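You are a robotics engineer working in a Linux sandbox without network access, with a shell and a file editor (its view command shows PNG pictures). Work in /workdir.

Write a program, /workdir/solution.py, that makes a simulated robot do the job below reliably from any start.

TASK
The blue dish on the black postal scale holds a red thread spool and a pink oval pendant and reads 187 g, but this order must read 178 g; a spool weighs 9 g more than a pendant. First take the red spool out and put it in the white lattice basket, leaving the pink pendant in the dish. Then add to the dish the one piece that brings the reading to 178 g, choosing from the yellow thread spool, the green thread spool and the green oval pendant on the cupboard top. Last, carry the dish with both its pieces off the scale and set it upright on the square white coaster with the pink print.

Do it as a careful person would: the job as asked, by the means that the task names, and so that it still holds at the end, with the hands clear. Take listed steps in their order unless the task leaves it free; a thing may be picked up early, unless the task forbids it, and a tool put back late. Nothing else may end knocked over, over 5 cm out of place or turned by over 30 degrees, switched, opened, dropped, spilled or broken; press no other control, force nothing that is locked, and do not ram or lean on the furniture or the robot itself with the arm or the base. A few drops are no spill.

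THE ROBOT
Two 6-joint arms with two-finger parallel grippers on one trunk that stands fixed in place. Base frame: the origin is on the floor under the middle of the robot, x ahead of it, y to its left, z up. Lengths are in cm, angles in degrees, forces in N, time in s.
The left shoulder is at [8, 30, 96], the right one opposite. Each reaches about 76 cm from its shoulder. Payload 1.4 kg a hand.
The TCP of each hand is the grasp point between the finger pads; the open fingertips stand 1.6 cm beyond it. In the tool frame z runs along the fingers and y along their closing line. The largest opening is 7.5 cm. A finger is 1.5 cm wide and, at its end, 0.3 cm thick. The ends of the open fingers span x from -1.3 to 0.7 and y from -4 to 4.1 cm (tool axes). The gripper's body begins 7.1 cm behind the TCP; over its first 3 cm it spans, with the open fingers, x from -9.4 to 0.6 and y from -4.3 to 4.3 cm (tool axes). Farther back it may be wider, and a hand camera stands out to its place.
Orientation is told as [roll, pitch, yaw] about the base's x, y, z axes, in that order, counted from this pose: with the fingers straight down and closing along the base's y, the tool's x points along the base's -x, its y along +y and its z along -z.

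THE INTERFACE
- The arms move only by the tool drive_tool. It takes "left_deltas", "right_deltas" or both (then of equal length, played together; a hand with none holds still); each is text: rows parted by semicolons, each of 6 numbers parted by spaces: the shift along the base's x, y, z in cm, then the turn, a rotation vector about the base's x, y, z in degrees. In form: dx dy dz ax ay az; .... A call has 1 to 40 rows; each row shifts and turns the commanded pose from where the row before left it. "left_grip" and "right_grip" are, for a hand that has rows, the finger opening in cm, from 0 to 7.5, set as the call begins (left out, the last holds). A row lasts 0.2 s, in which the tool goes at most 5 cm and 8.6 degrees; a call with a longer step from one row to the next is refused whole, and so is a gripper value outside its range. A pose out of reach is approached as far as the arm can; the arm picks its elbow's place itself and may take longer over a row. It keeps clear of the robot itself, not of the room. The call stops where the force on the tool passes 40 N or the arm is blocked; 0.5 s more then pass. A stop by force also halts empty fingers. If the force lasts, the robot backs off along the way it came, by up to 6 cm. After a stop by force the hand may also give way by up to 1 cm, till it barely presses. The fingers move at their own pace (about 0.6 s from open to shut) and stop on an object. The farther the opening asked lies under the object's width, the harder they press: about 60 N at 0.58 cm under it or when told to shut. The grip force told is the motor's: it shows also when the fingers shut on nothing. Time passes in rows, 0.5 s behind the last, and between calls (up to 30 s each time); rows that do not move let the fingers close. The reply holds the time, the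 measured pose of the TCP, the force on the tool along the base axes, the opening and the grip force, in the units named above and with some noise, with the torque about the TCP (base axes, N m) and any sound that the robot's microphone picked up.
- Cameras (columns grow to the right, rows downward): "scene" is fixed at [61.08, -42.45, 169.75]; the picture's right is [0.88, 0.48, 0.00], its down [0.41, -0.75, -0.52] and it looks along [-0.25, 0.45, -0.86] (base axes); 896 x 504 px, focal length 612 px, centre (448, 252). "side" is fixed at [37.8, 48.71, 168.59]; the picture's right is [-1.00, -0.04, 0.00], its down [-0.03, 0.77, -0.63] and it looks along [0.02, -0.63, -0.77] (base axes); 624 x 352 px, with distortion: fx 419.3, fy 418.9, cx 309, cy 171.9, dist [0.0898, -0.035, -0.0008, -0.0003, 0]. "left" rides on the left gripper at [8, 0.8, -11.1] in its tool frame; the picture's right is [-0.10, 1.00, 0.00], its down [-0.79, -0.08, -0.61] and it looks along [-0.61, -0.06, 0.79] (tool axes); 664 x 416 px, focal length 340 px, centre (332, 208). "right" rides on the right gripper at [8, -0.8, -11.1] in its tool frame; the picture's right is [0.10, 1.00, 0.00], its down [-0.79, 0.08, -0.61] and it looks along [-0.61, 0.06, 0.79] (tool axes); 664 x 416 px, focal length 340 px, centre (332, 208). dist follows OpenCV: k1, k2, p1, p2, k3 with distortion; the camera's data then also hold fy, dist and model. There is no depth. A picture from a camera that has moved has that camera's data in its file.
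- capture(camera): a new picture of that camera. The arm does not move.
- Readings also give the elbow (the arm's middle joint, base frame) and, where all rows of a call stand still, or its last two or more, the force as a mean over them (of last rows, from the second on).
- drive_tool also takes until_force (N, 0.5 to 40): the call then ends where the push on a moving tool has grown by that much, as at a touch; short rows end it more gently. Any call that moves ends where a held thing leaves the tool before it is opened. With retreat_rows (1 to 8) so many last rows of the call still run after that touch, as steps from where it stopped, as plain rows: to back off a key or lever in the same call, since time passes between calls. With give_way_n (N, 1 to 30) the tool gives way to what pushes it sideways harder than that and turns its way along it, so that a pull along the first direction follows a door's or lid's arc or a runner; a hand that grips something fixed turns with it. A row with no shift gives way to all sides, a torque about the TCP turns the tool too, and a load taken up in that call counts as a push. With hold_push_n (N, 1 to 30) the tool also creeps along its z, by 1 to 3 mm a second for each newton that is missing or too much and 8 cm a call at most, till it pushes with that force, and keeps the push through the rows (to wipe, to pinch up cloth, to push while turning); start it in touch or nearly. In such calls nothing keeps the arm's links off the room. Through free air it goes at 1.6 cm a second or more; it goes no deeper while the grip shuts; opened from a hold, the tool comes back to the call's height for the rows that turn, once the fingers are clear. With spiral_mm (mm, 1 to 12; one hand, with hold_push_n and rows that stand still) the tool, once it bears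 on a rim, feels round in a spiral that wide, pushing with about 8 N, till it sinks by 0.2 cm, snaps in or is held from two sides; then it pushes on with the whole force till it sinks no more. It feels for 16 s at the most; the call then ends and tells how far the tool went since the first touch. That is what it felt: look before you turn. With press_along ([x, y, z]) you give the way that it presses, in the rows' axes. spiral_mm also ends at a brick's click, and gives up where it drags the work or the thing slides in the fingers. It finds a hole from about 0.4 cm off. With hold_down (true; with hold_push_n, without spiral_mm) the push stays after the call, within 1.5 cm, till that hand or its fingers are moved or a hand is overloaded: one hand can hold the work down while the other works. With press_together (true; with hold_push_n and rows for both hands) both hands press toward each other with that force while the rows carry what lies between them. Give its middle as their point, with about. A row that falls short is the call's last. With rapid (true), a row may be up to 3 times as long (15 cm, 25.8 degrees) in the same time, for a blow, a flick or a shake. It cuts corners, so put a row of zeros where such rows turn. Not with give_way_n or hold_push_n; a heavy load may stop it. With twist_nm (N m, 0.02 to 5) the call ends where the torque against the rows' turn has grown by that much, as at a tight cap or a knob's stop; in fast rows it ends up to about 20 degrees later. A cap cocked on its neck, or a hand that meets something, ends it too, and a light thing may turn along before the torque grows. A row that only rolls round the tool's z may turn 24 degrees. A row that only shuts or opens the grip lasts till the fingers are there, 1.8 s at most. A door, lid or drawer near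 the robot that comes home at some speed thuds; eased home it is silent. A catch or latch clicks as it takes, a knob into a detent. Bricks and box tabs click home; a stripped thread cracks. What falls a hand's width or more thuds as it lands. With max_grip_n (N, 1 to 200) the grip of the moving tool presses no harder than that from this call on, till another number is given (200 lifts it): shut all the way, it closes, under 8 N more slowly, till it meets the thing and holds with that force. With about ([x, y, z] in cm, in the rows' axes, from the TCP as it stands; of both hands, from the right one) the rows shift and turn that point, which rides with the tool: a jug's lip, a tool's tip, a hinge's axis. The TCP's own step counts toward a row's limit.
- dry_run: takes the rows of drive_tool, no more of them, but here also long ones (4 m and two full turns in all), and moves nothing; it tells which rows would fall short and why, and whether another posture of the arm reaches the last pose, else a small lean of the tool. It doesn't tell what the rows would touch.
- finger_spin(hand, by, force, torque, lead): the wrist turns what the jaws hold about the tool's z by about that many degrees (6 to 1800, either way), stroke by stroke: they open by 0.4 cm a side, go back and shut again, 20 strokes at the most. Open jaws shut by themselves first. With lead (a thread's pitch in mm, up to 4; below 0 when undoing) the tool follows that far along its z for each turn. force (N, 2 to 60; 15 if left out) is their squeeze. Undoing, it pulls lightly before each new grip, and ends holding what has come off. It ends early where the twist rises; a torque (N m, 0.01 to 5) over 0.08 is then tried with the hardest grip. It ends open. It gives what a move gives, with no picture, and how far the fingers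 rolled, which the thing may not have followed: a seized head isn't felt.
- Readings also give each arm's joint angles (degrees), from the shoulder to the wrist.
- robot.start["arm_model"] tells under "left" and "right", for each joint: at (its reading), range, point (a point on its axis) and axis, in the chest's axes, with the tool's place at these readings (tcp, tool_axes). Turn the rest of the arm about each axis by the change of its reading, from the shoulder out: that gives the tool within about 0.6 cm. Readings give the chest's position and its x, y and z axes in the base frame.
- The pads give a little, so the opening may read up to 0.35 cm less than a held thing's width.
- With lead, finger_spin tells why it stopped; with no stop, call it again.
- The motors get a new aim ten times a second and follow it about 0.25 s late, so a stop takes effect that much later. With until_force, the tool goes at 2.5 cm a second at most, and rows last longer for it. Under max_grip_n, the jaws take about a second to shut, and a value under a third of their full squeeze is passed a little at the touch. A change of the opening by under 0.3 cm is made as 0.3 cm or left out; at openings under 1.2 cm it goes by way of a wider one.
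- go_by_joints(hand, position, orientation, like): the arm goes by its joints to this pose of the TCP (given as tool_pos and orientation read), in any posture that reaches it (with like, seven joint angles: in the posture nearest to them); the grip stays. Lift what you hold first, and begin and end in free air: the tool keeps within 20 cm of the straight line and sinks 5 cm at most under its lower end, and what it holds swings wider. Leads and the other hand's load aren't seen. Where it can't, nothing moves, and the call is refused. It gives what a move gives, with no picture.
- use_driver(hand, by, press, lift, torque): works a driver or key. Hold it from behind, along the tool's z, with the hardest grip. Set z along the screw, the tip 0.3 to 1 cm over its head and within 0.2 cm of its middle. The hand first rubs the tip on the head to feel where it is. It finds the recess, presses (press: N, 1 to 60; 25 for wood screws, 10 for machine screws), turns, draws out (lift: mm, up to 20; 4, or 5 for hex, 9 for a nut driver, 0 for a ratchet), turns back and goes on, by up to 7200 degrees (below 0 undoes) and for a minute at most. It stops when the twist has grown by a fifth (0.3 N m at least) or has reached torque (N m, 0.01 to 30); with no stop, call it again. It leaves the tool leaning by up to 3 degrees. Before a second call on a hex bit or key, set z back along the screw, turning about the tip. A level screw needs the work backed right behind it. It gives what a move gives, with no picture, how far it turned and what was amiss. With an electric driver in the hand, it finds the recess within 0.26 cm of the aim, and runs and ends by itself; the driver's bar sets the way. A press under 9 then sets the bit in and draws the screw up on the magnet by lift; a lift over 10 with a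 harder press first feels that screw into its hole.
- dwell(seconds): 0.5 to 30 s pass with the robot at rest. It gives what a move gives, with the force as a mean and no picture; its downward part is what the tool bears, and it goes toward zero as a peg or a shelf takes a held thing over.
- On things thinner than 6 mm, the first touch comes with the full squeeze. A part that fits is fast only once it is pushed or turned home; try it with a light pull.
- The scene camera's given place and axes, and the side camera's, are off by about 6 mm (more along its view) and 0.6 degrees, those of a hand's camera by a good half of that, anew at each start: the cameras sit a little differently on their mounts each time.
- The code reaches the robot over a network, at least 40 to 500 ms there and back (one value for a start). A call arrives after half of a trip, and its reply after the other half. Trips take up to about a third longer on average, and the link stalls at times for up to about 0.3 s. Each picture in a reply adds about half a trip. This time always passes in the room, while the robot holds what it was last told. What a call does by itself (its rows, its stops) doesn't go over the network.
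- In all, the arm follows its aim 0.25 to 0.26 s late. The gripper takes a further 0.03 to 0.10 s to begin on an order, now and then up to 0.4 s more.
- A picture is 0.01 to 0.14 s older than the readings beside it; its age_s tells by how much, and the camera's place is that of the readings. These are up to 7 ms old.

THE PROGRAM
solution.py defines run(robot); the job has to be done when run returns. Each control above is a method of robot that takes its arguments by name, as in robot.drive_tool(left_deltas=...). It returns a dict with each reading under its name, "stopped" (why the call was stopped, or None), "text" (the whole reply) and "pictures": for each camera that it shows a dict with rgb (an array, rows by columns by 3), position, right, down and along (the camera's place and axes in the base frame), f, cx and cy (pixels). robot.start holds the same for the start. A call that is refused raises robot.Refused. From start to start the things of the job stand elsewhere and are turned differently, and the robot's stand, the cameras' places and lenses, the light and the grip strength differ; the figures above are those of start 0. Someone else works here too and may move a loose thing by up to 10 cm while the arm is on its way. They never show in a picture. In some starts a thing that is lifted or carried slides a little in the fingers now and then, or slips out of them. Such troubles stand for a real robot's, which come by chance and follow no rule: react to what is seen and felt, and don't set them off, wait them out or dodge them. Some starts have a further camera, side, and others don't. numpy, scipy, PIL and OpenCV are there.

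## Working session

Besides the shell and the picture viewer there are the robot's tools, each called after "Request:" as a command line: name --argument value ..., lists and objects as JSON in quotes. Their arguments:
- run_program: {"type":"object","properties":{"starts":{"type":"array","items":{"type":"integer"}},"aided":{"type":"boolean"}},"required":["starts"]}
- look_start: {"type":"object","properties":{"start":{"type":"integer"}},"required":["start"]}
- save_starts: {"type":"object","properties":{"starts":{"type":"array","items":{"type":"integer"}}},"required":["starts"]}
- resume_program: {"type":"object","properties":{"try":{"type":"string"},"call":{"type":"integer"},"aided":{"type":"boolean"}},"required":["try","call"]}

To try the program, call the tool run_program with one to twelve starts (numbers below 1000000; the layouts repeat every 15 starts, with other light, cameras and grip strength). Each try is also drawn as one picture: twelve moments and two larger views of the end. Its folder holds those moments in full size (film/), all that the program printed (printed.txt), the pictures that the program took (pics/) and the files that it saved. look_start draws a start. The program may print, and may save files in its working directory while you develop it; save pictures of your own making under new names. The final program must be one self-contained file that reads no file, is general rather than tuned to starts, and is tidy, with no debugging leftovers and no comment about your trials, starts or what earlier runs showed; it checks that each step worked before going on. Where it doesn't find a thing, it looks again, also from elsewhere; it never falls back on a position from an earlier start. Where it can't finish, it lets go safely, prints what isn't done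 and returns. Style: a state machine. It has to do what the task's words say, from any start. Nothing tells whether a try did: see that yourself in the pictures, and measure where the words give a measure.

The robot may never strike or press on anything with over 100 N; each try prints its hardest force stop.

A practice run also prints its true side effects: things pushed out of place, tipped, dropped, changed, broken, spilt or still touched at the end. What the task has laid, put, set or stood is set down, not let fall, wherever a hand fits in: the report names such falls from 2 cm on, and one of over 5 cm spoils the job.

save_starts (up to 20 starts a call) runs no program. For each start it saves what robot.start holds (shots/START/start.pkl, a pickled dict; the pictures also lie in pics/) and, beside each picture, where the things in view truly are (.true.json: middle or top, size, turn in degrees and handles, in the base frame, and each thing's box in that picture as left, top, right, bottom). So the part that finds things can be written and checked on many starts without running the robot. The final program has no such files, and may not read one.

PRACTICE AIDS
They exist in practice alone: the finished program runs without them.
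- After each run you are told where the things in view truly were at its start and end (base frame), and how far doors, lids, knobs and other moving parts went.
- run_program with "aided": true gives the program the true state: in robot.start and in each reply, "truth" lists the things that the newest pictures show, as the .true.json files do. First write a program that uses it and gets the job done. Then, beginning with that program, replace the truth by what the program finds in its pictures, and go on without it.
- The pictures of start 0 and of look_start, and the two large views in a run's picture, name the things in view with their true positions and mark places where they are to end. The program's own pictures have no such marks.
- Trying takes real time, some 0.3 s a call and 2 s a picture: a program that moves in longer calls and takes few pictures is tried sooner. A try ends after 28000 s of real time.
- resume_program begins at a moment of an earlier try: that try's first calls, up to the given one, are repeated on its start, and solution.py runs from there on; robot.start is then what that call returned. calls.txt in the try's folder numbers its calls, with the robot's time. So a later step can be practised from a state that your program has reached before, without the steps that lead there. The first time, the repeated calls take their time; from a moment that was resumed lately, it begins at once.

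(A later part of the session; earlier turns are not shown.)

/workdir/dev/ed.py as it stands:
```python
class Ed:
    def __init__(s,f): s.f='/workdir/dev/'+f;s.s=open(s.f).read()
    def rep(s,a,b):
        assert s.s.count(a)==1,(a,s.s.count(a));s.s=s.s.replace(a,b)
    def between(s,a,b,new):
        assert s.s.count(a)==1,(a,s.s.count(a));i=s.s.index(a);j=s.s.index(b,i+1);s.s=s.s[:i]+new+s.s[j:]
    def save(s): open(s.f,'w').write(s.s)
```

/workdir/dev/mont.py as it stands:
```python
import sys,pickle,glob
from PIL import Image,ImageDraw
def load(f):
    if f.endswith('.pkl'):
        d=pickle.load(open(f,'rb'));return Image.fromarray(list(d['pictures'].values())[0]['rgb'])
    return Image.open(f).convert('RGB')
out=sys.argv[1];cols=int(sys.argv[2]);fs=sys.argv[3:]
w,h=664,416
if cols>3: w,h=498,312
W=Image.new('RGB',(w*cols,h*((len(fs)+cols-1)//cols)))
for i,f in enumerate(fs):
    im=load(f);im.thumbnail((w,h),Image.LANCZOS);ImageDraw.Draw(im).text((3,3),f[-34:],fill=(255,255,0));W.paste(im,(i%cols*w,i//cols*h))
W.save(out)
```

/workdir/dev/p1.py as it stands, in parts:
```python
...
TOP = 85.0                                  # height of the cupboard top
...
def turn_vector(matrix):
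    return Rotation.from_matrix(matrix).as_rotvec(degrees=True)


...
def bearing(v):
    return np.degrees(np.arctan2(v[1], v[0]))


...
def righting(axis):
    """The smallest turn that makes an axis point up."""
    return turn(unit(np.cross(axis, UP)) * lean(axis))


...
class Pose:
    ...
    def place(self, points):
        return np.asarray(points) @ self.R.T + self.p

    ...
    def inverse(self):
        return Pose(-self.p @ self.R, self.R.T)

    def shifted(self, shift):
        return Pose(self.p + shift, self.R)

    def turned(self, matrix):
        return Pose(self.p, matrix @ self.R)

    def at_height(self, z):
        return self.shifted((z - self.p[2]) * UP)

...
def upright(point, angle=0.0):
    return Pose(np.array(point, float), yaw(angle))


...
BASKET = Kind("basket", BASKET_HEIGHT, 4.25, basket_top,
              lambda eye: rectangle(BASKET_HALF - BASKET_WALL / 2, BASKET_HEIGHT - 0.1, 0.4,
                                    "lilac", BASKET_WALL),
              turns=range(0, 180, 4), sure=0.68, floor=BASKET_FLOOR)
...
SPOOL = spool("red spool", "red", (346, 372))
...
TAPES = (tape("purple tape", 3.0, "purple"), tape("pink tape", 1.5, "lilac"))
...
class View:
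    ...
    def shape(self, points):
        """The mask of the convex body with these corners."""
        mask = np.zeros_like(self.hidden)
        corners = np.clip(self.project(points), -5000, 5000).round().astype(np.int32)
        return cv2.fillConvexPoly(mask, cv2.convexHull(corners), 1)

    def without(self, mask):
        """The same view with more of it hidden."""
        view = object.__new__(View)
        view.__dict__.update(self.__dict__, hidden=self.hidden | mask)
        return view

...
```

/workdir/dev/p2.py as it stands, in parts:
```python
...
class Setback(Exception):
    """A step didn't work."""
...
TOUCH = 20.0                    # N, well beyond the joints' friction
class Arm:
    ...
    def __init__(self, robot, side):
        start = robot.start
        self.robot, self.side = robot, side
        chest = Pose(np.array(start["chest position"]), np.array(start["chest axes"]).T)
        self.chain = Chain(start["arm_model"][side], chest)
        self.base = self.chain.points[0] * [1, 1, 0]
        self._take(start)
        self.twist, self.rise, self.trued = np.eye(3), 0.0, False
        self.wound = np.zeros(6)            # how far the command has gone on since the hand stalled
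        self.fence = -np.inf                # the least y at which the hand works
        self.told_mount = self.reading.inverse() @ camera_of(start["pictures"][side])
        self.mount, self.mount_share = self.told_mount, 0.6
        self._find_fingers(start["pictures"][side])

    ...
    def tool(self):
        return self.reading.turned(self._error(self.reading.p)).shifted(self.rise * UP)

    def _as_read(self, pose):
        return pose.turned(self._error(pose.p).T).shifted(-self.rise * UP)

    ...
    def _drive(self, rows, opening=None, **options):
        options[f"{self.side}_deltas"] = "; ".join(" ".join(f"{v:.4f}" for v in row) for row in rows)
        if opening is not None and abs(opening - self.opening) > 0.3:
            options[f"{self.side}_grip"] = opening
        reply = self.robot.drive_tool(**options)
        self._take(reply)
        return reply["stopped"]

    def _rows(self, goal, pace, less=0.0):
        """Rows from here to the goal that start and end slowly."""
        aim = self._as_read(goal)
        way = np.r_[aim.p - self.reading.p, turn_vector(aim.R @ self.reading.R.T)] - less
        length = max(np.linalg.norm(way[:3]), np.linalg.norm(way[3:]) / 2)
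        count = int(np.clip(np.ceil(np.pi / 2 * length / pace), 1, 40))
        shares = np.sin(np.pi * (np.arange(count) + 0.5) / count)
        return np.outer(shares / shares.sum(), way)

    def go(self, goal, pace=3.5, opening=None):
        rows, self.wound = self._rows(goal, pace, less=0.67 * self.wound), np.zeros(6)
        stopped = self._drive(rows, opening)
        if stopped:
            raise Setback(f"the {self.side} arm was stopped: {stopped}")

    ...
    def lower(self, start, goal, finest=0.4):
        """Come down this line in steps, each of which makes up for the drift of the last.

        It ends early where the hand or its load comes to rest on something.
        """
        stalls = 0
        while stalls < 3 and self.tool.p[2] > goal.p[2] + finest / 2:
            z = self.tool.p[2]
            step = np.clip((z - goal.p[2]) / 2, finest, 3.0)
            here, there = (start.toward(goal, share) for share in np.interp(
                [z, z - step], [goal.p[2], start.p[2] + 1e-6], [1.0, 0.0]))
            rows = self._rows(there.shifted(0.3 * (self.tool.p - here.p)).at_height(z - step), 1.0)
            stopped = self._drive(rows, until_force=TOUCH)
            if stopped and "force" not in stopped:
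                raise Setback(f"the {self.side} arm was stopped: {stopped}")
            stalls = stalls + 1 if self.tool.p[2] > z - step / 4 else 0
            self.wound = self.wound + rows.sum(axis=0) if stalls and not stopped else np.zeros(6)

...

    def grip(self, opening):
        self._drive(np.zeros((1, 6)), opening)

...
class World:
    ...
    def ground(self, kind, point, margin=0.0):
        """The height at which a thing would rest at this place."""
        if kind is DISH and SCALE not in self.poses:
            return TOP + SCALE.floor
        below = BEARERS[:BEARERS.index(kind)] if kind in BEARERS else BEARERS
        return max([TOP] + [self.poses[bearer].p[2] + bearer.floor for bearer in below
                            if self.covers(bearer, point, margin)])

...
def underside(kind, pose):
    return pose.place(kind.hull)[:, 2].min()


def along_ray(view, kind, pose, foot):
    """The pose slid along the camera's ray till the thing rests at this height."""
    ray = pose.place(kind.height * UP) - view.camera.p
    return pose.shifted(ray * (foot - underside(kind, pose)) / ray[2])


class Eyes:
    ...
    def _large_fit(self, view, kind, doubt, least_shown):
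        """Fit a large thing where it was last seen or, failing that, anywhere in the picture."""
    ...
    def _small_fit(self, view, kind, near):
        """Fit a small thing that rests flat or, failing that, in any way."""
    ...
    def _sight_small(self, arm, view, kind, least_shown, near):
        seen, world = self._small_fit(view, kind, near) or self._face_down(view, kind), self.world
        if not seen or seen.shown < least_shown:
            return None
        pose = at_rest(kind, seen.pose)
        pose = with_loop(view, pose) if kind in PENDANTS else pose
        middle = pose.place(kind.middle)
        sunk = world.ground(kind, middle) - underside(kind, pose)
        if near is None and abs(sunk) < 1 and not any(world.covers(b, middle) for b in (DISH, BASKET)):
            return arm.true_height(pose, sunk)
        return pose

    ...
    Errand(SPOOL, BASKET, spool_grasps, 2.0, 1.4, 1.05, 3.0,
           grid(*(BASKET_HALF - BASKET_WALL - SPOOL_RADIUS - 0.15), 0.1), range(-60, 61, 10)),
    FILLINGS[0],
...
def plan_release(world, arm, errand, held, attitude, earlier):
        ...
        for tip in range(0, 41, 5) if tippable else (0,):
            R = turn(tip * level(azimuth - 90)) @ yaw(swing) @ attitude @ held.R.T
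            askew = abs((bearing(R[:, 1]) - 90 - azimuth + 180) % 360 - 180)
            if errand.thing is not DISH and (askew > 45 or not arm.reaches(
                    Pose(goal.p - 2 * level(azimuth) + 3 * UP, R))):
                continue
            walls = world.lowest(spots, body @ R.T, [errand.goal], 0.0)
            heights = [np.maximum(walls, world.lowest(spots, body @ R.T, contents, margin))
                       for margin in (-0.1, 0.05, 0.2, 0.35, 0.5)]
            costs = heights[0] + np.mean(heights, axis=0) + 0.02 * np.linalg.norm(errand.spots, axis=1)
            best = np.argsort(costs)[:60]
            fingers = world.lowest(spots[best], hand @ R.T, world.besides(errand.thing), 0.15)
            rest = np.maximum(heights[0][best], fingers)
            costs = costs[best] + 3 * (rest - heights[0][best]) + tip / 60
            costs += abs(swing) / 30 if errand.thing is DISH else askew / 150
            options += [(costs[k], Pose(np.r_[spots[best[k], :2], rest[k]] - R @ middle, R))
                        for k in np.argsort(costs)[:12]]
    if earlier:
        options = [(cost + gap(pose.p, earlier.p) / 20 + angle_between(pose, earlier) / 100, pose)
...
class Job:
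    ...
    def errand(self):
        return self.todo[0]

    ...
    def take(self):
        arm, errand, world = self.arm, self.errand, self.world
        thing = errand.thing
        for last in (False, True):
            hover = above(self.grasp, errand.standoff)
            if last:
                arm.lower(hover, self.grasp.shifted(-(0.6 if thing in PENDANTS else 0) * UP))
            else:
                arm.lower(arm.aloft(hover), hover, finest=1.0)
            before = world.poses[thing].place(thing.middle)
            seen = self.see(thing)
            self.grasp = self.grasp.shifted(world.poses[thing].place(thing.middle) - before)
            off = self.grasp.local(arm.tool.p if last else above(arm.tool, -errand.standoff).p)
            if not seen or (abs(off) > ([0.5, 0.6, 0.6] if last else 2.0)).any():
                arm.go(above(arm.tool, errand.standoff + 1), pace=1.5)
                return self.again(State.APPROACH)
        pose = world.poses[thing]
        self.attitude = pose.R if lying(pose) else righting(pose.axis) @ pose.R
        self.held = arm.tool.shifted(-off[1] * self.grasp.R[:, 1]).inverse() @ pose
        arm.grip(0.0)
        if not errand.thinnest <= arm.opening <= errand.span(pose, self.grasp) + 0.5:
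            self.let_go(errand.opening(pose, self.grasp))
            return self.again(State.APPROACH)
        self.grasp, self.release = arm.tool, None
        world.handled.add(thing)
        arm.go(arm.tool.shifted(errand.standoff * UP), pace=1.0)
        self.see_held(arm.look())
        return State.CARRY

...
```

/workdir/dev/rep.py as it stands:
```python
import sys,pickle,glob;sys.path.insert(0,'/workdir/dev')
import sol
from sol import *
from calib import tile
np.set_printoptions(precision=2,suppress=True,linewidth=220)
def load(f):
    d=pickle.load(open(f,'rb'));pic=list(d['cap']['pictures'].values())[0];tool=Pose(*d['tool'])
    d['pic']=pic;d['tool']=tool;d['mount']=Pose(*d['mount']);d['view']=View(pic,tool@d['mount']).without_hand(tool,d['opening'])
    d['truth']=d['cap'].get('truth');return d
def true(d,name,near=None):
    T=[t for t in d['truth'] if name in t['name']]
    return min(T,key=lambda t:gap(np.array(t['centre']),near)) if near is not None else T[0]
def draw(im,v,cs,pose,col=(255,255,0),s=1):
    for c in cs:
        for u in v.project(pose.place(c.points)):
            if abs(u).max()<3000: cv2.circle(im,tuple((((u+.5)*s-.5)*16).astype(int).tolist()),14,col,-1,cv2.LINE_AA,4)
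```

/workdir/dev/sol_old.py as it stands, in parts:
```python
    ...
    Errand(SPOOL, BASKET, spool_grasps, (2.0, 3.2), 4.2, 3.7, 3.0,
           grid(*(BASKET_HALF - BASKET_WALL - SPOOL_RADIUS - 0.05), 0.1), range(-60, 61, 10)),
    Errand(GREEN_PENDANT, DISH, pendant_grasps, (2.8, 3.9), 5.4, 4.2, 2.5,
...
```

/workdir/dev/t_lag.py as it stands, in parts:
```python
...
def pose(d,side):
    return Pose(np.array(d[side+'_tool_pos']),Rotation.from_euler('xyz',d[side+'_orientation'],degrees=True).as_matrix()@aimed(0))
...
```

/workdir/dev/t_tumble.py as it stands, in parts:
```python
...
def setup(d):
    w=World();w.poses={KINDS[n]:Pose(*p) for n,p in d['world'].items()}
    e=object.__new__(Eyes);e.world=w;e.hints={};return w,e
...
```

View /tmp/m.png

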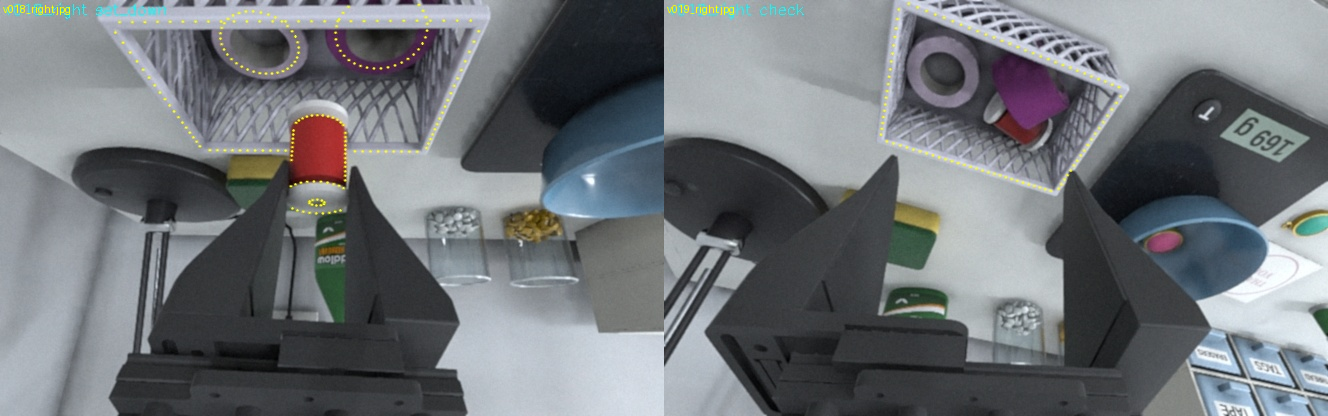

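```bash
cd /workdir/dev && cat > t_tape2.py <<'EOF'
from t_tumble import *
rows={}
for f in sorted(glob.glob('/workdir/runs/0[01][23789]_*/v*.pkl')):
    d=load(f)
    if not d['truth'] or d['state'] not in('carry','set_down','check') or 'basket' not in d['world']: continue
    if not [t for t in d['truth'] if 'basket' in t['name']] or '_right' not in f: continue
    w,e=setup(d);v=d['view']
    if d['held']:
        if abs(d['opening']-2.66)>.2: continue
        v=v.without(v.shape((d['tool']@Pose(*d['held'])).place(SPOOL.hull)))
    s=e._large_fit(v,BASKET,[2,2,.5,1.5,1.5,10],.45)
    if not s or s.shown<.55: continue
    # put camera into the basket's frame (upright, on the table)
    C=upright(s.pose.p,bearing(s.pose.R[:,0])).at_height(TOP)@s.pose.inverse();v.camera=C@v.camera;b=C@s.pose;w.poses[BASKET]=b
    tb=np.array(true(d,'basket')['centre'])
    for k,n in zip(TAPES,('purple paper','pink paper')):
        T=[t for t in d['truth'] if n in t['name']]
        t=e._small_fit(v,k,None)
        if t and T and t.shown>.6 and T[0]['tilt']<2:
            rel=np.array(T[0]['centre'])-tb
            p=along_ray(v,k,t.pose.turned(righting(t.pose.axis)),TOP+.3)
            rows.setdefault((k.name,d['state']),[]).append(np.r_[(t.pose.p-b.p-rel)[:2],t.pose.p[2]-85.3,(p.p-b.p-rel)[:2]])
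for k,r in sorted(rows.items()): r=np.array(r);print(k,len(r),'median',np.median(r,0),'sd',r.std(0))
EOF
python t_tape2.py
```

```text
('pink tape', 'carry') 7 median [-0.03 -0.14 -0.16 -0.13 -0.15] sd [0.16 0.09 0.11 0.13 0.07]
('pink tape', 'check') 95 median [ 0.12 -0.06 -0.29 -0.04 -0.05] sd [0.11 0.04 0.07 0.11 0.03]
('pink tape', 'set_down') 18 median [ 0.02 -0.2  -0.2  -0.13 -0.17] sd [0.22 0.09 0.09 0.16 0.09]
('purple tape', 'carry') 7 median [ 0.15 -0.08 -0.15  0.1  -0.12] sd [0.12 0.06 0.09 0.12 0.05]
('purple tape', 'check') 94 median [ 0.25 -0.   -0.29  0.1  -0.08] sd [0.1  0.04 0.05 0.09 0.04]
('purple tape', 'set_down') 17 median [ 0.11 -0.11 -0.05  0.05 -0.12] sd [0.14 0.05 0.09 0.11 0.04]
```

```bash
cd /workdir/dev && python - <<'EOF'
from ed import Ed
e=Ed('p2.py')
e.rep('''        sunk = world.ground(kind, middle) - underside(kind, pose)
''','''        if kind in TAPES:
            return along_ray(view, kind, pose, world.ground(kind, middle))
        sunk = world.ground(kind, middle) - underside(kind, pose)
''')
e.rep('''                       for margin in (-0.1, 0.05, 0.2, 0.35, 0.5)]
            costs = heights[0] + np.mean(heights, axis=0) + 0.02 * np.linalg.norm(errand.spots, axis=1)
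''','''                       for margin in np.arange(-0.1, 0.6, 0.1)]
            crowding = np.minimum(heights - heights[0], 1.0).mean(axis=0)
            costs = 2 * heights[0] + crowding + 0.02 * np.linalg.norm(errand.spots, axis=1)
''')
e.rep('SPOOL_RADIUS - 0.15), 0.1)','SPOOL_RADIUS - 0.05), 0.1)')
e.rep('''        self.wound = np.zeros(6)            # how far the command has gone on since the hand stalled
''','''        self.wound = np.zeros(6)            # how far the command has run ahead on the way down
''')
e.between('    def _rows(self, goal','        length = max(','''    def _way(self, pose):
        """The shift and turn from the present reading to this one."""
        return np.r_[pose.p - self.reading.p, turn_vector(pose.R @ self.reading.R.T)]

    def _rows(self, way, pace):
        """Rows that go this way, starting and ending slowly."""
''')
e.rep('''        rows, self.wound = self._rows(goal, pace, less=0.67 * self.wound), np.zeros(6)
        stopped = self._drive(rows, opening)
''','''        way, self.wound = self._way(self._as_read(goal)) - self.wound, np.zeros(6)
        stopped = self._drive(self._rows(way, pace), opening)
''')
e.between('''            rows = self._rows(there.shifted(0.3''','''    def grip(self''','''            aim = self._as_read(there.shifted(0.3 * (self.tool.p - here.p)).at_height(z - step))
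            stopped = self._drive(self._rows(self._way(aim), 1.0), until_force=TOUCH)
            if stopped and "force" not in stopped:
                raise Setback(f"the {self.side} arm was stopped: {stopped}")
            stalls = stalls + 1 if self.tool.p[2] > z - step / 4 else 0
            self.wound = np.zeros(6) if stopped else self.wound + self._way(aim)

    def ease(self):
        """Stop pressing on what the hand has come to rest on."""
        if np.linalg.norm(self.wound[:3]) > 0.6:
            self.go(self.tool, pace=1.0)

''')
e.rep('''            if not seen or (abs(off) > ([0.5, 0.6, 0.6] if last else 2.0)).any():
''','''            if not (seen or last) or (abs(off) > ([0.5, 0.6, 0.6] if last else 2.0)).any():
''')
e.save()
EOF
sed -i 's/^    def _rows(self, way, pace):/    @staticmethod\n    def _rows(way, pace):/' p2.py; sed -n '/def _way/,/def climb/p' p2.py; sed -n '/DROPPED/,$p' ../runs/013_start25/log.txt | grep -m4 'capture'; cd ../runs/013_start25;  python ../../dev/mont.py /tmp/m.png 2 v013_right.jpg v014_right.jpg
```

```text
    def _way(self, pose):
        """The shift and turn from the present reading to this one."""
        return np.r_[pose.p - self.reading.p, turn_vector(pose.R @ self.reading.R.T)]

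    @staticmethod
    def _rows(way, pace):
        """Rows that go this way, starting and ending slowly."""
        length = max(np.linalg.norm(way[:3]), np.linalg.norm(way[3:]) / 2)
        count = int(np.clip(np.ceil(np.pi / 2 * length / pace), 1, 40))
        shares = np.sin(np.pi * (np.arange(count) + 0.5) / count)
        return np.outer(shares / shares.sum(), way)

    def go(self, goal, pace=3.5, opening=None):
        way, self.wound = self._way(self._as_read(goal)) - self.wound, np.zeros(6)
        stopped = self._drive(self._rows(way, pace), opening)
        if stopped:
            raise Setback(f"the {self.side} arm was stopped: {stopped}")

    def settle(self, goal, pace=2.5):
        """Go to the goal, and make up for what the joints' friction leaves undone."""
        for _ in range(4):
            self.go(goal, pace)
            if np.linalg.norm(self.tool.p - goal.p) < 0.6:
                return
        if np.linalg.norm(self.tool.p - goal.p) > 1.5:
            raise Setback(f"the {self.side} arm fell short")

    def lower(self, start, goal, finest=0.4):
        """Come down this line in steps, each of which makes up for the drift of the last.

        It ends early where the hand or its load comes to rest on something.
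        """
        stalls = 0
        while stalls < 3 and self.tool.p[2] > goal.p[2] + finest / 2:
            z = self.tool.p[2]
            step = np.clip((z - goal.p[2]) / 2, finest, 3.0)
            here, there = (start.toward(goal, share) for share in np.interp(
                [z, z - step], [goal.p[2], start.p[2] + 1e-6], [1.0, 0.0]))
            aim = self._as_read(there.shifted(0.3 * (self.tool.p - here.p)).at_height(z - step))
            stopped = self._drive(self._rows(self._way(aim), 1.0), until_force=TOUCH)
            if stopped and "force" not in stopped:
                raise Setback(f"the {self.side} arm was stopped: {stopped}")
            stalls = stalls + 1 if self.tool.p[2] > z - step / 4 else 0
            self.wound = np.zeros(6) if stopped else self.wound + self._way(aim)

    def ease(self):
        """Stop pressing on what the hand has come to rest on."""
        if np.linalg.norm(self.wound[:3]) > 0.6:
            self.go(self.tool, pace=1.0)

    def grip(self, opening):
        self._drive(np.zeros((1, 6)), opening)

    def climb(self):
#40 capture v009_scene
#41 capture v010_side
#44 capture v011_right
#46 capture v012_rightTraceback (most recent call last):
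  File "/workdir/runs/013_start25/../../dev/mont.py", line 12, in <module>
    im=load(f);im.thumbnail((w,h),Image.LANCZOS);ImageDraw.Draw(im).text((3,3),f[-34:],fill=(255,255,0));W.paste(im,(i%cols*w,i//cols*h))
  File "/workdir/runs/013_start25/../../dev/mont.py", line 6, in load
    return Image.open(f).convert('RGB')
           ~~~~~~~~~~^^^
    fp = builtins.open(filename, "rb")
FileNotFoundError: [Errno 2] No such file or directory: 'v014_right.jpg'
```

View /tmp/m.png

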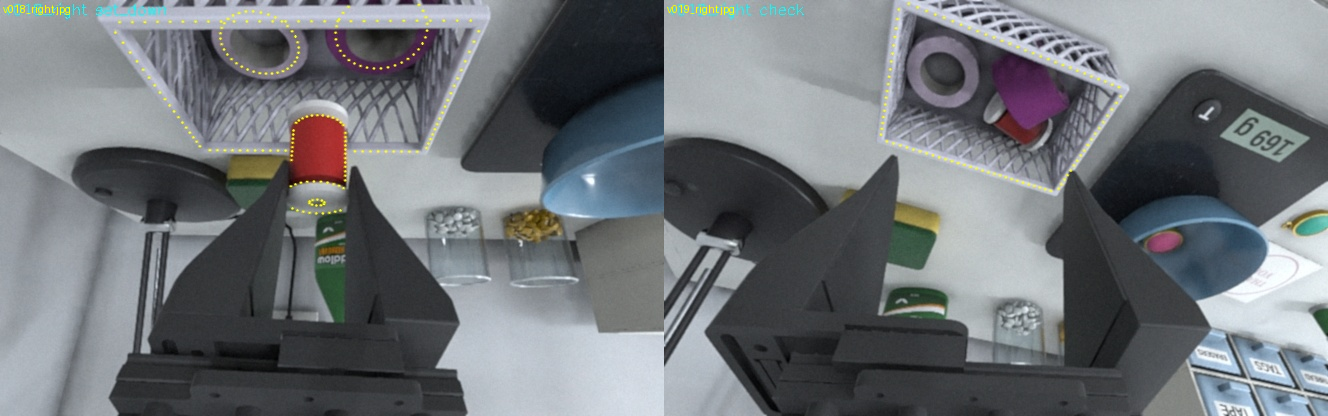

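```bash
cd /workdir && ls && cat build.sh && wc -l dev/p1.py dev/p2.py dev/hook.py && ls runs | tail -20
```

```text
__pycache__
build.sh
dev
pics
runs
shots
solution.py
start0
summ.py
#!/bin/sh
# build.sh [dev] ['"red spool","dish"']  (second argument: things to drop on purpose, dev only)
cd /workdir; cat dev/p1.py dev/p2.py > dev/sol.py; cp dev/sol.py solution.py
[ "$1" = dev ] && sed "s/^_FAULTS = ()/_FAULTS = [$2]/" dev/hook.py >> solution.py
python -m py_compile solution.py && echo built $1 $2
  576 dev/p1.py
  984 dev/p2.py
   86 dev/hook.py
 1646 total
011_start35
011_start36
011_start37
011_start39
011_start40
011_start41
011_start42
011_start43
011_start44
011_start45
012_start24
012_start25
012_start26
012_start27
013_start10
013_start21
013_start25
013_start26
013_start29
013_start30
```

```bash
cd /workdir && cat dev/p1.py | head -520
```

```text
"""Swap the red spool in the dish for the green pendant, then move the dish to the coaster.

The fixed cameras give the rough places of things. Before each grasp and each release the
hand's camera fits the outline of the thing, which gives its pose relative to the fingers
however far the arm is from its readings. Lengths are in cm, angles in degrees.
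"""
from dataclasses import dataclass, replace
from enum import Enum, auto
from functools import partial
from typing import Callable

import cv2
import numpy as np
from scipy.ndimage import map_coordinates, uniform_filter1d
from scipy.spatial.transform import Rotation

TOP = 85.0                                  # height of the cupboard top
AREA = np.array([[20.0, -45.0], [75.0, 50.0]])      # the part of it that is searched
UP = np.array([0.0, 0.0, 1.0])


# ---------------------------------------------------------------------------- geometry

def unit(v):
    return v / (np.linalg.norm(v, axis=-1, keepdims=True) + 1e-12)


def turn(vector):
    return Rotation.from_rotvec(vector, degrees=True).as_matrix()


def turn_vector(matrix):
    return Rotation.from_matrix(matrix).as_rotvec(degrees=True)


def yaw(angle):
    return turn(angle * UP)


def bearing(v):
    return np.degrees(np.arctan2(v[1], v[0]))


def level(angle):
    """The level unit vector with this bearing."""
    return yaw(angle)[:, 0]


def lean(axis):
    """The angle between an axis and the vertical."""
    return np.degrees(np.arccos(np.clip(axis[2], -1, 1)))


def righting(axis):
    """The smallest turn that makes an axis point up."""
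    return turn(unit(np.cross(axis, UP)) * lean(axis))


def gap(a, b):
    """The level distance between two points."""
    return float(np.linalg.norm(a[:2] - b[:2]))


def ring(radius, z, count):
    angles = np.linspace(0, 2 * np.pi, count, endpoint=False)
    return np.c_[radius * np.cos(angles), radius * np.sin(angles), np.full(count, z)]


def grid(half_x, half_y, step):
    x, y = np.meshgrid(np.arange(-half_x, half_x + 1e-6, step),
                       np.arange(-half_y, half_y + 1e-6, step))
    return np.c_[x.ravel(), y.ravel(), np.zeros(x.size)]


@dataclass(frozen=True)
class Pose:
    p: np.ndarray
    R: np.ndarray

    def __matmul__(self, other):
        return Pose(self.place(other.p), self.R @ other.R)

    def place(self, points):
        return np.asarray(points) @ self.R.T + self.p

    def local(self, points):
        return (points - self.p) @ self.R

    def inverse(self):
        return Pose(-self.p @ self.R, self.R.T)

    def shifted(self, shift):
        return Pose(self.p + shift, self.R)

    def turned(self, matrix):
        return Pose(self.p, matrix @ self.R)

    def at_height(self, z):
        return self.shifted((z - self.p[2]) * UP)

    def toward(self, other, share):
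        rest = turn_vector(other.R @ self.R.T)
        return self.shifted(share * (other.p - self.p)).turned(turn(share * rest))

    @property
    def axis(self):
        return self.R[:, 2]


def upright(point, angle=0.0):
    return Pose(np.array(point, float), yaw(angle))


def pinned(local, point, R):
    """The pose with this orientation that brings a place in its own frame to the point."""
    return Pose(point - R @ local, R)


# ---------------------------------------------------------------------------- the things

@dataclass(frozen=True)
class Contour:
    """Points of an outline, its direction there, and the way that the channel falls.

    With a width it is a bright band instead of an edge.
    """
    points: np.ndarray
    along: np.ndarray
    out: np.ndarray
    channel: str
    width: float = 0.0

    def where(self, keep):
        return replace(self, points=self.points[keep], along=self.along[keep], out=self.out[keep])

    def facing(self, eye):
        return ((eye - self.points) * self.out).sum(1) > 0


def circle(radius, z, channel, count, width=0.0):
    out = ring(1.0, 0.0, count)
    return Contour(ring(radius, z, count), np.cross(UP, out), out, channel, width)


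def line(a, b, out, channel, count, width=0.0):
    along = unit(np.subtract(b, a))
    return Contour(np.linspace(a, b, count), np.tile(along, (count, 1)),
                   np.tile(out, (count, 1)), channel, width)


def rectangle(half, z, corner, channel, width=0.0):
    sides = []
    for k, out in enumerate(ring(1.0, 0.0, 4)):
        middle = out * half[k % 2] + z * UP
        reach = half[1 - k % 2] - corner
        span = np.cross(UP, out) * reach
        sides.append(line(middle - span, middle + span, out, channel, int(5 * reach), width))
    return sides


def silhouette(radius, low, high, channel, count, eye):
    """The outline of a flat upright cylinder seen from above."""
    top, foot = circle(radius, high, channel, count), circle(radius, low, channel, count)
    return [top.where(~top.facing(eye)), foot.where(foot.facing(eye))]


@dataclass(frozen=True, eq=False)
class Kind:
    """A thing's model. Its origin is in the middle of its foot and its z points up."""
    name: str
    height: float
    radius: float
    top: Callable               # (x, y, margin) -> height of its upper side, grown by the margin
    outline: Callable = None    # eye -> contours
    hue: tuple = None           # where a patch of colour tells its place
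    turns: range = range(1)     # the bearings in which it looks different
    sure: float = 0.6           # share of its outline that has to show
    floor: float = None         # height at which it bears other things
    profile: tuple = None       # (radius, height) of its outside, unless it is a cylinder

    @property
    def middle(self):
        return self.height / 2 * UP

    @property
    def hull(self):
        profile = self.profile or ((self.radius, 0), (self.radius, self.height))
        return np.vstack([ring(radius, z, 24) for radius, z in profile] + [np.zeros((1, 3))])


def round_top(radius, height):
    return lambda x, y, margin: np.where(np.hypot(x, y) < radius + margin, height, -np.inf)


DISH_RIM, DISH_HEIGHT, DISH_WALL, DISH_SLOPE = 6.15, 5.1, 0.35, 15.0
DISH_OUTSIDE = ((3.7, 0.0), (5.3, 1.7), (DISH_RIM, DISH_HEIGHT))       # radius, height
DISH_INSIDE = ((3.5, 0.35), (4.95, 1.85), (DISH_RIM - DISH_WALL, DISH_HEIGHT))
BASKET_HALF, BASKET_HEIGHT, BASKET_WALL, BASKET_FLOOR = np.array([6.25, 4.25]), 6.0, 0.4, 0.3
SCALE_HALF, SCALE_HEIGHT, TARE_BUTTON = np.array([11.0, 8.5]), 1.8, np.array([8.6, 5.5])
SPOOL_RADIUS, SPOOL_HEIGHT, FLANGE, THREAD_RADIUS, THREAD_END = 1.4, 4.3, 0.3, 1.22, 0.68
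PENDANT_RADIUS, PENDANT_EDGE, PENDANT_HEIGHT, DOME_RADIUS = 1.7, 0.7, 0.9, 1.5
LOOP_PLACE, LOOP_RADIUS = np.array([2.25, 0.0, 0.35]), 0.55


def scale_top(x, y, margin):
    """The button counts as a bump to keep off, at both ends as the outline doesn't tell them apart."""
    beyond = np.maximum(abs(x) - SCALE_HALF[0], abs(y) - SCALE_HALF[1])
    button = np.hypot(*(np.sign(x) * v - at for v, at in zip((x, y), TARE_BUTTON)))
    return np.select([button < 1.1 + margin, beyond < margin], [SCALE_HEIGHT + 0.5, SCALE_HEIGHT], -np.inf)


def dish_top(x, y, margin):
    radius = np.hypot(x, y)
    inside = np.interp(radius + margin, *zip(*DISH_INSIDE))
    return np.where(radius < DISH_RIM + margin, inside, -np.inf)


def dish_outline(eye):
    """The rim's outer edge, but its inner edge where the outside of the wall shows below it."""
    rim = circle(DISH_RIM, DISH_HEIGHT, "blue", 90)
    lip = circle(DISH_RIM - DISH_WALL, DISH_HEIGHT, "dark", 90)
    near = replace(rim, out=rim.out - 0.7 * UP).facing(eye)
    return [rim.where(~near), lip.where(near)]


def basket_top(x, y, margin):
    beyond = np.maximum(abs(x) - BASKET_HALF[0], abs(y) - BASKET_HALF[1])
    return np.select([beyond < -BASKET_WALL - margin, beyond < margin],
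                     [BASKET_FLOOR, BASKET_HEIGHT], -np.inf)


def spool_outline(channel, eye):
    contours, off = [], np.hypot(eye[0], eye[1])
    thread = [THREAD_END + 0.1, SPOOL_HEIGHT - THREAD_END - 0.1]
    for end, (z, out) in enumerate(((0.0, -UP), (SPOOL_HEIGHT, UP))):
        beyond = (eye - z * UP) @ out
        if beyond > 0:
            face = circle(SPOOL_RADIUS, z, "white", 28)
            contours += [face.where(~face.facing(eye)), circle(0.33, z + 0.03 * out[2], "dark", 10)]
            thread[end] -= out[2] * min(0.65 * beyond / off, 2.0)
        radius, depth = (SPOOL_RADIUS, FLANGE) if beyond > 0 else (THREAD_RADIUS, THREAD_END)
        edge = circle(radius, z - depth * out[2], channel, 32)
        edge = edge.where(edge.out @ unit(eye * [1, 1, 0]) > 0.4)
        contours.append(replace(edge, out=np.tile(out, (len(edge.out), 1))))
    if off > 2 * SPOOL_RADIUS:
        for side in (-1, 1):
            out = level(bearing(eye) + side * np.degrees(np.arccos(THREAD_RADIUS / off)))
            contours.append(line(*(THREAD_RADIUS * out + z * UP for z in thread), out, channel, 12))
    return contours


def pendant_outline(channel):
    return lambda eye: ([circle(DOME_RADIUS, PENDANT_EDGE, channel, 40)]
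                        + silhouette(PENDANT_RADIUS, 0.0, PENDANT_EDGE, "gold", 32, eye))


def pendant_top(x, y, margin):
    return np.maximum(round_top(PENDANT_RADIUS, PENDANT_HEIGHT)(x, y, margin),
                      round_top(LOOP_RADIUS, 0.5)(x - LOOP_PLACE[0], y, margin))


def tape(name, height, channel):
    return Kind(name, height, 2.4, round_top(2.4, height),
                lambda eye: [circle(1.95, height, channel, 36, width=0.9)], sure=0.4)


def spool(name, channel, hue):
    return Kind(name, SPOOL_HEIGHT, SPOOL_RADIUS, round_top(SPOOL_RADIUS + 0.5, SPOOL_HEIGHT),
                partial(spool_outline, channel), hue=hue, sure=0.55)


DISH = Kind("dish", DISH_HEIGHT, DISH_RIM, dish_top, dish_outline,
            floor=DISH_INSIDE[0][1], profile=DISH_OUTSIDE)
SCALE = Kind("scale", SCALE_HEIGHT, 8.5, scale_top,
             lambda eye: rectangle(SCALE_HALF, 1.5, 2.0, "dark"),
             turns=range(0, 180, 4), sure=0.45, floor=SCALE_HEIGHT)
BASKET = Kind("basket", BASKET_HEIGHT, 4.25, basket_top,
              lambda eye: rectangle(BASKET_HALF - BASKET_WALL / 2, BASKET_HEIGHT - 0.1, 0.4,
                                    "lilac", BASKET_WALL),
              turns=range(0, 180, 4), sure=0.68, floor=BASKET_FLOOR)
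COASTER = Kind("coaster", 0.4, 4.75, round_top(5.3, 0.4),
               lambda eye: [circle(4.03, 0.4, "ink", 72, width=0.12)], floor=0.4)
SPOOL = spool("red spool", "red", (346, 372))
GREEN_PENDANT = Kind("green pendant", PENDANT_EDGE, PENDANT_RADIUS, pendant_top,
                     pendant_outline("green"), hue=(148, 182))
PINK_PENDANT = Kind("pink pendant", PENDANT_EDGE, PENDANT_RADIUS, pendant_top,
                    pendant_outline("red"), hue=(320, 345))
PENDANT_BACK = Kind("pendant that lies face down", PENDANT_HEIGHT, PENDANT_RADIUS, pendant_top,
                    partial(silhouette, PENDANT_RADIUS, PENDANT_HEIGHT - PENDANT_EDGE, PENDANT_HEIGHT,
                            "gold", 48), hue=(34, 56), sure=0.8)
TAPES = (tape("purple tape", 3.0, "purple"), tape("pink tape", 1.5, "lilac"))
SPARE_SPOOLS = (spool("yellow spool", "gold", (40, 56)), spool("green spool", "green", (105, 146)))


# ---------------------------------------------------------------------------- the hand's shape

FINGER_BACK = 0.7
FINGER = np.array([                 # sections: z, x of the flaring edge, thickness
    [1.6, -0.5, 0.3], [0.35, -1.55, 0.4], [-1.15, -2.6, 0.65], [-2.8, -3.9, 1.3], [-4.4, -7.0, 1.95],
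    [-5.2, -9.0, 2.2], [-7.1, -9.4, 2.2]])
FINGER_SEEN_OUTER = np.array([      # a finger's outline as its camera sees it, y from the pad
    [0.7, 0.26, 1.0], [0.7, 0.44, 0.1], [0.7, 0.65, -1.15], [0.7, 1.3, -2.8], [0.7, 1.96, -4.4]])
FINGER_SEEN_INNER = np.array([[0.3, 0, 1.46], [-0.45, 0, 1.46], [-1.5, 0, 0.36], [-2.5, 0, -1.12],
                              [-3.4, 0, -2.57]])
FINGER_SEEN_TIP = np.array([[0.7, 0.04, 1.29], [0.7, 0.17, 1.29]])
CAMERA_PLACE, CAMERA_RADIUS = np.array([8.0, 0.0, -11.1]), 2.0
WIDE = 7.5


def on_finger(points, opening, side):
    return (points + [0, opening / 2, 0]) * [1, side, 1]


def finger_points(z_values):
    flare, thick = (np.interp(z_values, FINGER[::-1, 0], FINGER[::-1, k]) for k in (1, 2))
    return np.vstack([np.c_[FINGER_BACK + share * (flare - FINGER_BACK), y * thick, z_values]
                      for share in (0, 0.5, 1) for y in (0, 1)])


def hand_points(opening):
    """Points on the surface of the fingers and the camera, in the tool frame."""
    finger = finger_points(np.r_[np.arange(1.6, -3, -0.4), np.arange(-3, -7.2, -1.0)])
    camera = CAMERA_PLACE + CAMERA_RADIUS * np.vstack([np.eye(3), -np.eye(3)])
    palm = np.linspace([FINGER_BACK, -4.3, -7.1], [FINGER_BACK, 4.3, -7.1], 7)
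    return np.vstack([on_finger(finger, opening, side) for side in (-1, 1)] + [camera, palm])


def finger_outline(opening):
    contours = []
    for side in (-1, 1):
        for chain, out in ((FINGER_SEEN_OUTER, [0, side, 0]), (FINGER_SEEN_INNER, [0, -side, 0]),
                           (FINGER_SEEN_TIP, [1, 0, 1])):
            corners = on_finger(chain, opening, side)
            contours += [line(a, b, out, "dark", 5) for a, b in zip(corners, corners[1:])]
    return contours


# ---------------------------------------------------------------------------- seeing

class View:
    """One picture, free of distortion and colour cast, and the camera that took it."""

    def __init__(self, picture, camera=None):
        self.camera = camera or camera_of(picture)
        self.f = np.array([picture["f"], picture.get("fy", picture["f"])])
        self.centre = np.array([picture["cx"], picture["cy"]]) - 0.5
        rgb = picture["rgb"]
        if "dist" in picture:
            lens = np.vstack([np.c_[np.diag(self.f), self.centre], UP])
            rgb = cv2.undistort(rgb, lens, np.array(picture["dist"], float))
        self.size = np.array(rgb.shape[1::-1])
        self.hidden = np.zeros(rgb.shape[:2], np.uint8)
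        image = cv2.GaussianBlur(rgb.astype(np.float32), (0, 0), 0.7)
        image /= self._white(image)
        self.hsv = cv2.cvtColor(image, cv2.COLOR_RGB2HSV)
        r, g, b = cv2.split(image)
        grey = (r + g + b) / 3
        vivid = np.clip(5 * self.hsv[..., 1] - 1, 0, 1)
        paper = cv2.erode(((vivid < 0.5) & (grey > 0.45)).astype(np.uint8), np.ones((3, 3)))
        self.channels = {
            "blue": 3 * (b - r), "red": 2 * (r - g), "green": 2 * (g - r), "gold": 1.5 * (g - b),
            "purple": 3 * (np.minimum(r, b) - g) * vivid, "ink": 5 * (r - g) * paper,
            "lilac": (grey + 2 * (b - g)) * (1 - vivid), "white": image.min(axis=2), "dark": -grey}

    def _white(self, image):
        """The colour of the bare cupboard top."""
        uv = self.project(grid(18, 38, 1.0) + [52, 0, TOP])
        colours = image[tuple(uv[self.shows(uv)].astype(int).T[::-1])]
        if len(colours) < 100:
            colours = image.reshape(-1, 3)[::50]
        grey = colours.mean(1)
        plain = (np.ptp(colours, axis=1) < 0.35 * grey) & (grey > 0.6 * np.percentile(grey, 92))
        return np.median(colours[plain] if plain.sum() > 20 else colours, axis=0) + 1e-3

    def project(self, points):
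        q = self.camera.local(points)
        return self.centre + self.f * q[..., :2] / np.maximum(q[..., 2:], 0.1)

    def slope(self, points, normals):
        """How far each point's image goes along its normal for a cm along x, y and z."""
        q = self.camera.local(points)
        across = normals * self.f / q[:, 2:]
        return np.c_[across, -(across * q[:, :2]).sum(1) / q[:, 2]] @ self.camera.R.T

    def pixels_per_cm(self, point):
        return self.f[0] / max(self.camera.local(point)[2], 3.0)

    def on_level(self, uv, z):
        ray = self.camera.R @ np.r_[(uv - self.centre) / self.f, 1]
        return self.camera.p + ray * (z - self.camera.p[2]) / min(ray[2], -1e-3)

    def shows(self, uv):
        inside = ((uv > 3) & (uv < self.size - 4)).all(axis=-1)
        inside[inside] = self.hidden[tuple(uv[inside].astype(int).T[::-1])] == 0
        return inside

    def sample(self, channel, uv):
        return map_coordinates(self.channels[channel], [uv[..., 1], uv[..., 0]], order=1,
                               mode="nearest")

    def coloured(self, hues):
        """The mask of what has a hue in this range."""
        hue, saturation, value = cv2.split(self.hsv)
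        return (((hue - hues[0]) % 360 < hues[1] - hues[0]) & (saturation > 0.3)
                & (saturation * value > 0.07) & (self.hidden == 0)).astype(np.uint8)

    def shape(self, points):
        """The mask of the convex body with these corners."""
        mask = np.zeros_like(self.hidden)
        corners = np.clip(self.project(points), -5000, 5000).round().astype(np.int32)
        return cv2.fillConvexPoly(mask, cv2.convexHull(corners), 1)

    def without(self, mask):
        """The same view with more of it hidden."""
        view = object.__new__(View)
        view.__dict__.update(self.__dict__, hidden=self.hidden | mask)
        return view

    def without_hand(self, tool, opening):
        bodies = [on_finger(finger_points(np.array(z)), opening, side)
                  for side in (-1, 1) for z in ([0.9, -1.0], [-1.0, -3.4], [-3.4, -7.1])]
        bodies.append([[x, y, z] for x in (-9.4, 0.7) for y in (-6, 6) for z in (-5.9, -12)])
        mask = np.max([self.shape(tool.place(body)) for body in bodies], axis=0)
        return self.without(cv2.dilate(mask, np.ones((5, 5))))

    def without_dish(self, dish, look_into):
        mask = self.shape(dish.place(DISH.hull))
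        if look_into:
            mask &= 1 - self.shape(dish.place(ring(*DISH_INSIDE[-1], 32)))
        return self.without(mask)


def camera_of(picture):
    axes = np.array([picture["right"], picture["down"], picture["along"]]).T
    return Pose(np.array(picture["position"], float), Rotation.from_matrix(axes).as_matrix())


@dataclass(frozen=True)
class Sighting:
    pose: Pose
    share: float        # of the outline in view, the part that the picture confirms
    shown: float        # the part of the outline that is in view

    @property
    def merit(self):
        return self.share * min(1.0, 0.5 + self.shown)


def match(view, contours, pose, reach):
    """Find the picture's edges within reach (pixels) of the contours of a thing at this pose."""
    offsets = np.linspace(-reach, reach, 2 * int(min(4 * reach, 30)) + 1)
    found, shown, total = [np.zeros((0, 7))], 0, 0
    for contour in contours:
        total += len(contour.points)
        contour = contour.where(view.shows(view.project(pose.place(contour.points))))
        if not len(contour.points):
            continue
        shown += len(contour.points)
        uv, ahead, outside = (view.project(pose.place(contour.points + 0.01 * step))
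                              for step in (0, contour.along, contour.out))
        normals = unit((ahead - uv)[:, ::-1] * [1, -1])
        outward = ((outside - uv) * normals).sum(1) / 0.01
        normals *= np.sign(outward)[:, None]

        def fall(at):
            inner, outer = (view.sample(contour.channel, uv[:, None] + normals[:, None]
                                        * (offsets + at + side)[..., None]) for side in (-1, 1))
            return inner - outer

        if contour.width:
            half = np.maximum(abs(outward) * contour.width / 2, 1.0)[:, None]
            a, b = fall(half), -fall(-half)
            response = uniform_filter1d(np.minimum(a, b) + (a + b) / 4, 3, axis=0)
        else:
            response = fall(0.0)
        best = (response * (1 - 0.3 * (offsets / reach) ** 2)).argmax(1)
        good = (response.max(1) > 0.06) & (best > 0) & (best < len(offsets) - 1)
        found.append(np.c_[contour.points, uv + normals * offsets[best, None], normals][good])
    return np.split(np.vstack(found), [3, 5], axis=1), shown, total


def fit(view, outline, seed, doubt, reach, pivot=np.zeros(3)):
    """Fit a thing's pose to the picture.

    doubt: how far the seed's pivot may be off in x, y, z and about them; reach: how far to search.
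    """
    pose, prior = seed, 1 / np.square(doubt)
    first = reach * view.pixels_per_cm(seed.p)
    for pixels in np.maximum([first, first / 1.6, first / 2.5, first / 4, 3, 2.5], 2.5):
        contours = outline(pose.local(view.camera.p))
        (points, uv, normals), shown, total = match(view, contours, pose, pixels)
        if len(points) < 8:
            return None
        placed, centre = pose.place(points), pose.place(pivot)
        error = miss = ((view.project(placed) - uv) * normals).sum(1)
        slope = view.slope(placed, normals)
        jacobian = np.c_[slope, np.radians(np.cross(placed - centre, slope))]
        strayed = np.r_[centre - seed.place(pivot), turn_vector(pose.R @ seed.R.T)]
        for _ in range(4):
            weight = 0.4 / ((pixels / 5) ** 2 + error ** 2)
            step = -np.linalg.solve(jacobian.T * weight @ jacobian + np.diag(prior),
                                    jacobian.T @ (weight * miss) + prior * strayed)
            error = miss + jacobian @ step
        pose = pinned(pivot, centre + step[:3], turn(step[3:]) @ pose.R)
    if (strayed ** 2 * prior).max() > 16:
        return None
    return Sighting(pose, (abs(error) < 1.2).sum() / shown, shown / total)


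def best_fit(view, kind, seeds, doubt, reach, least_shown=0.3, pivot=np.zeros(3)):
    """The best fit from any of the seeds, or None if the picture doesn't bear it out."""
    fits = [fit(view, kind.outline, seed, doubt, reach, pivot) for seed in seeds]
    fits = [f for f in fits if f and f.share >= kind.sure and f.shown >= least_shown]
    return max(fits, key=lambda f: f.merit, default=None)


def outline_places(view, kind, foot, area, count=4):
    """Upright poses at which the picture, seen from above, is most like a thing's flat outline."""
    cell = 0.2
    contours = kind.outline(100 * UP)
```

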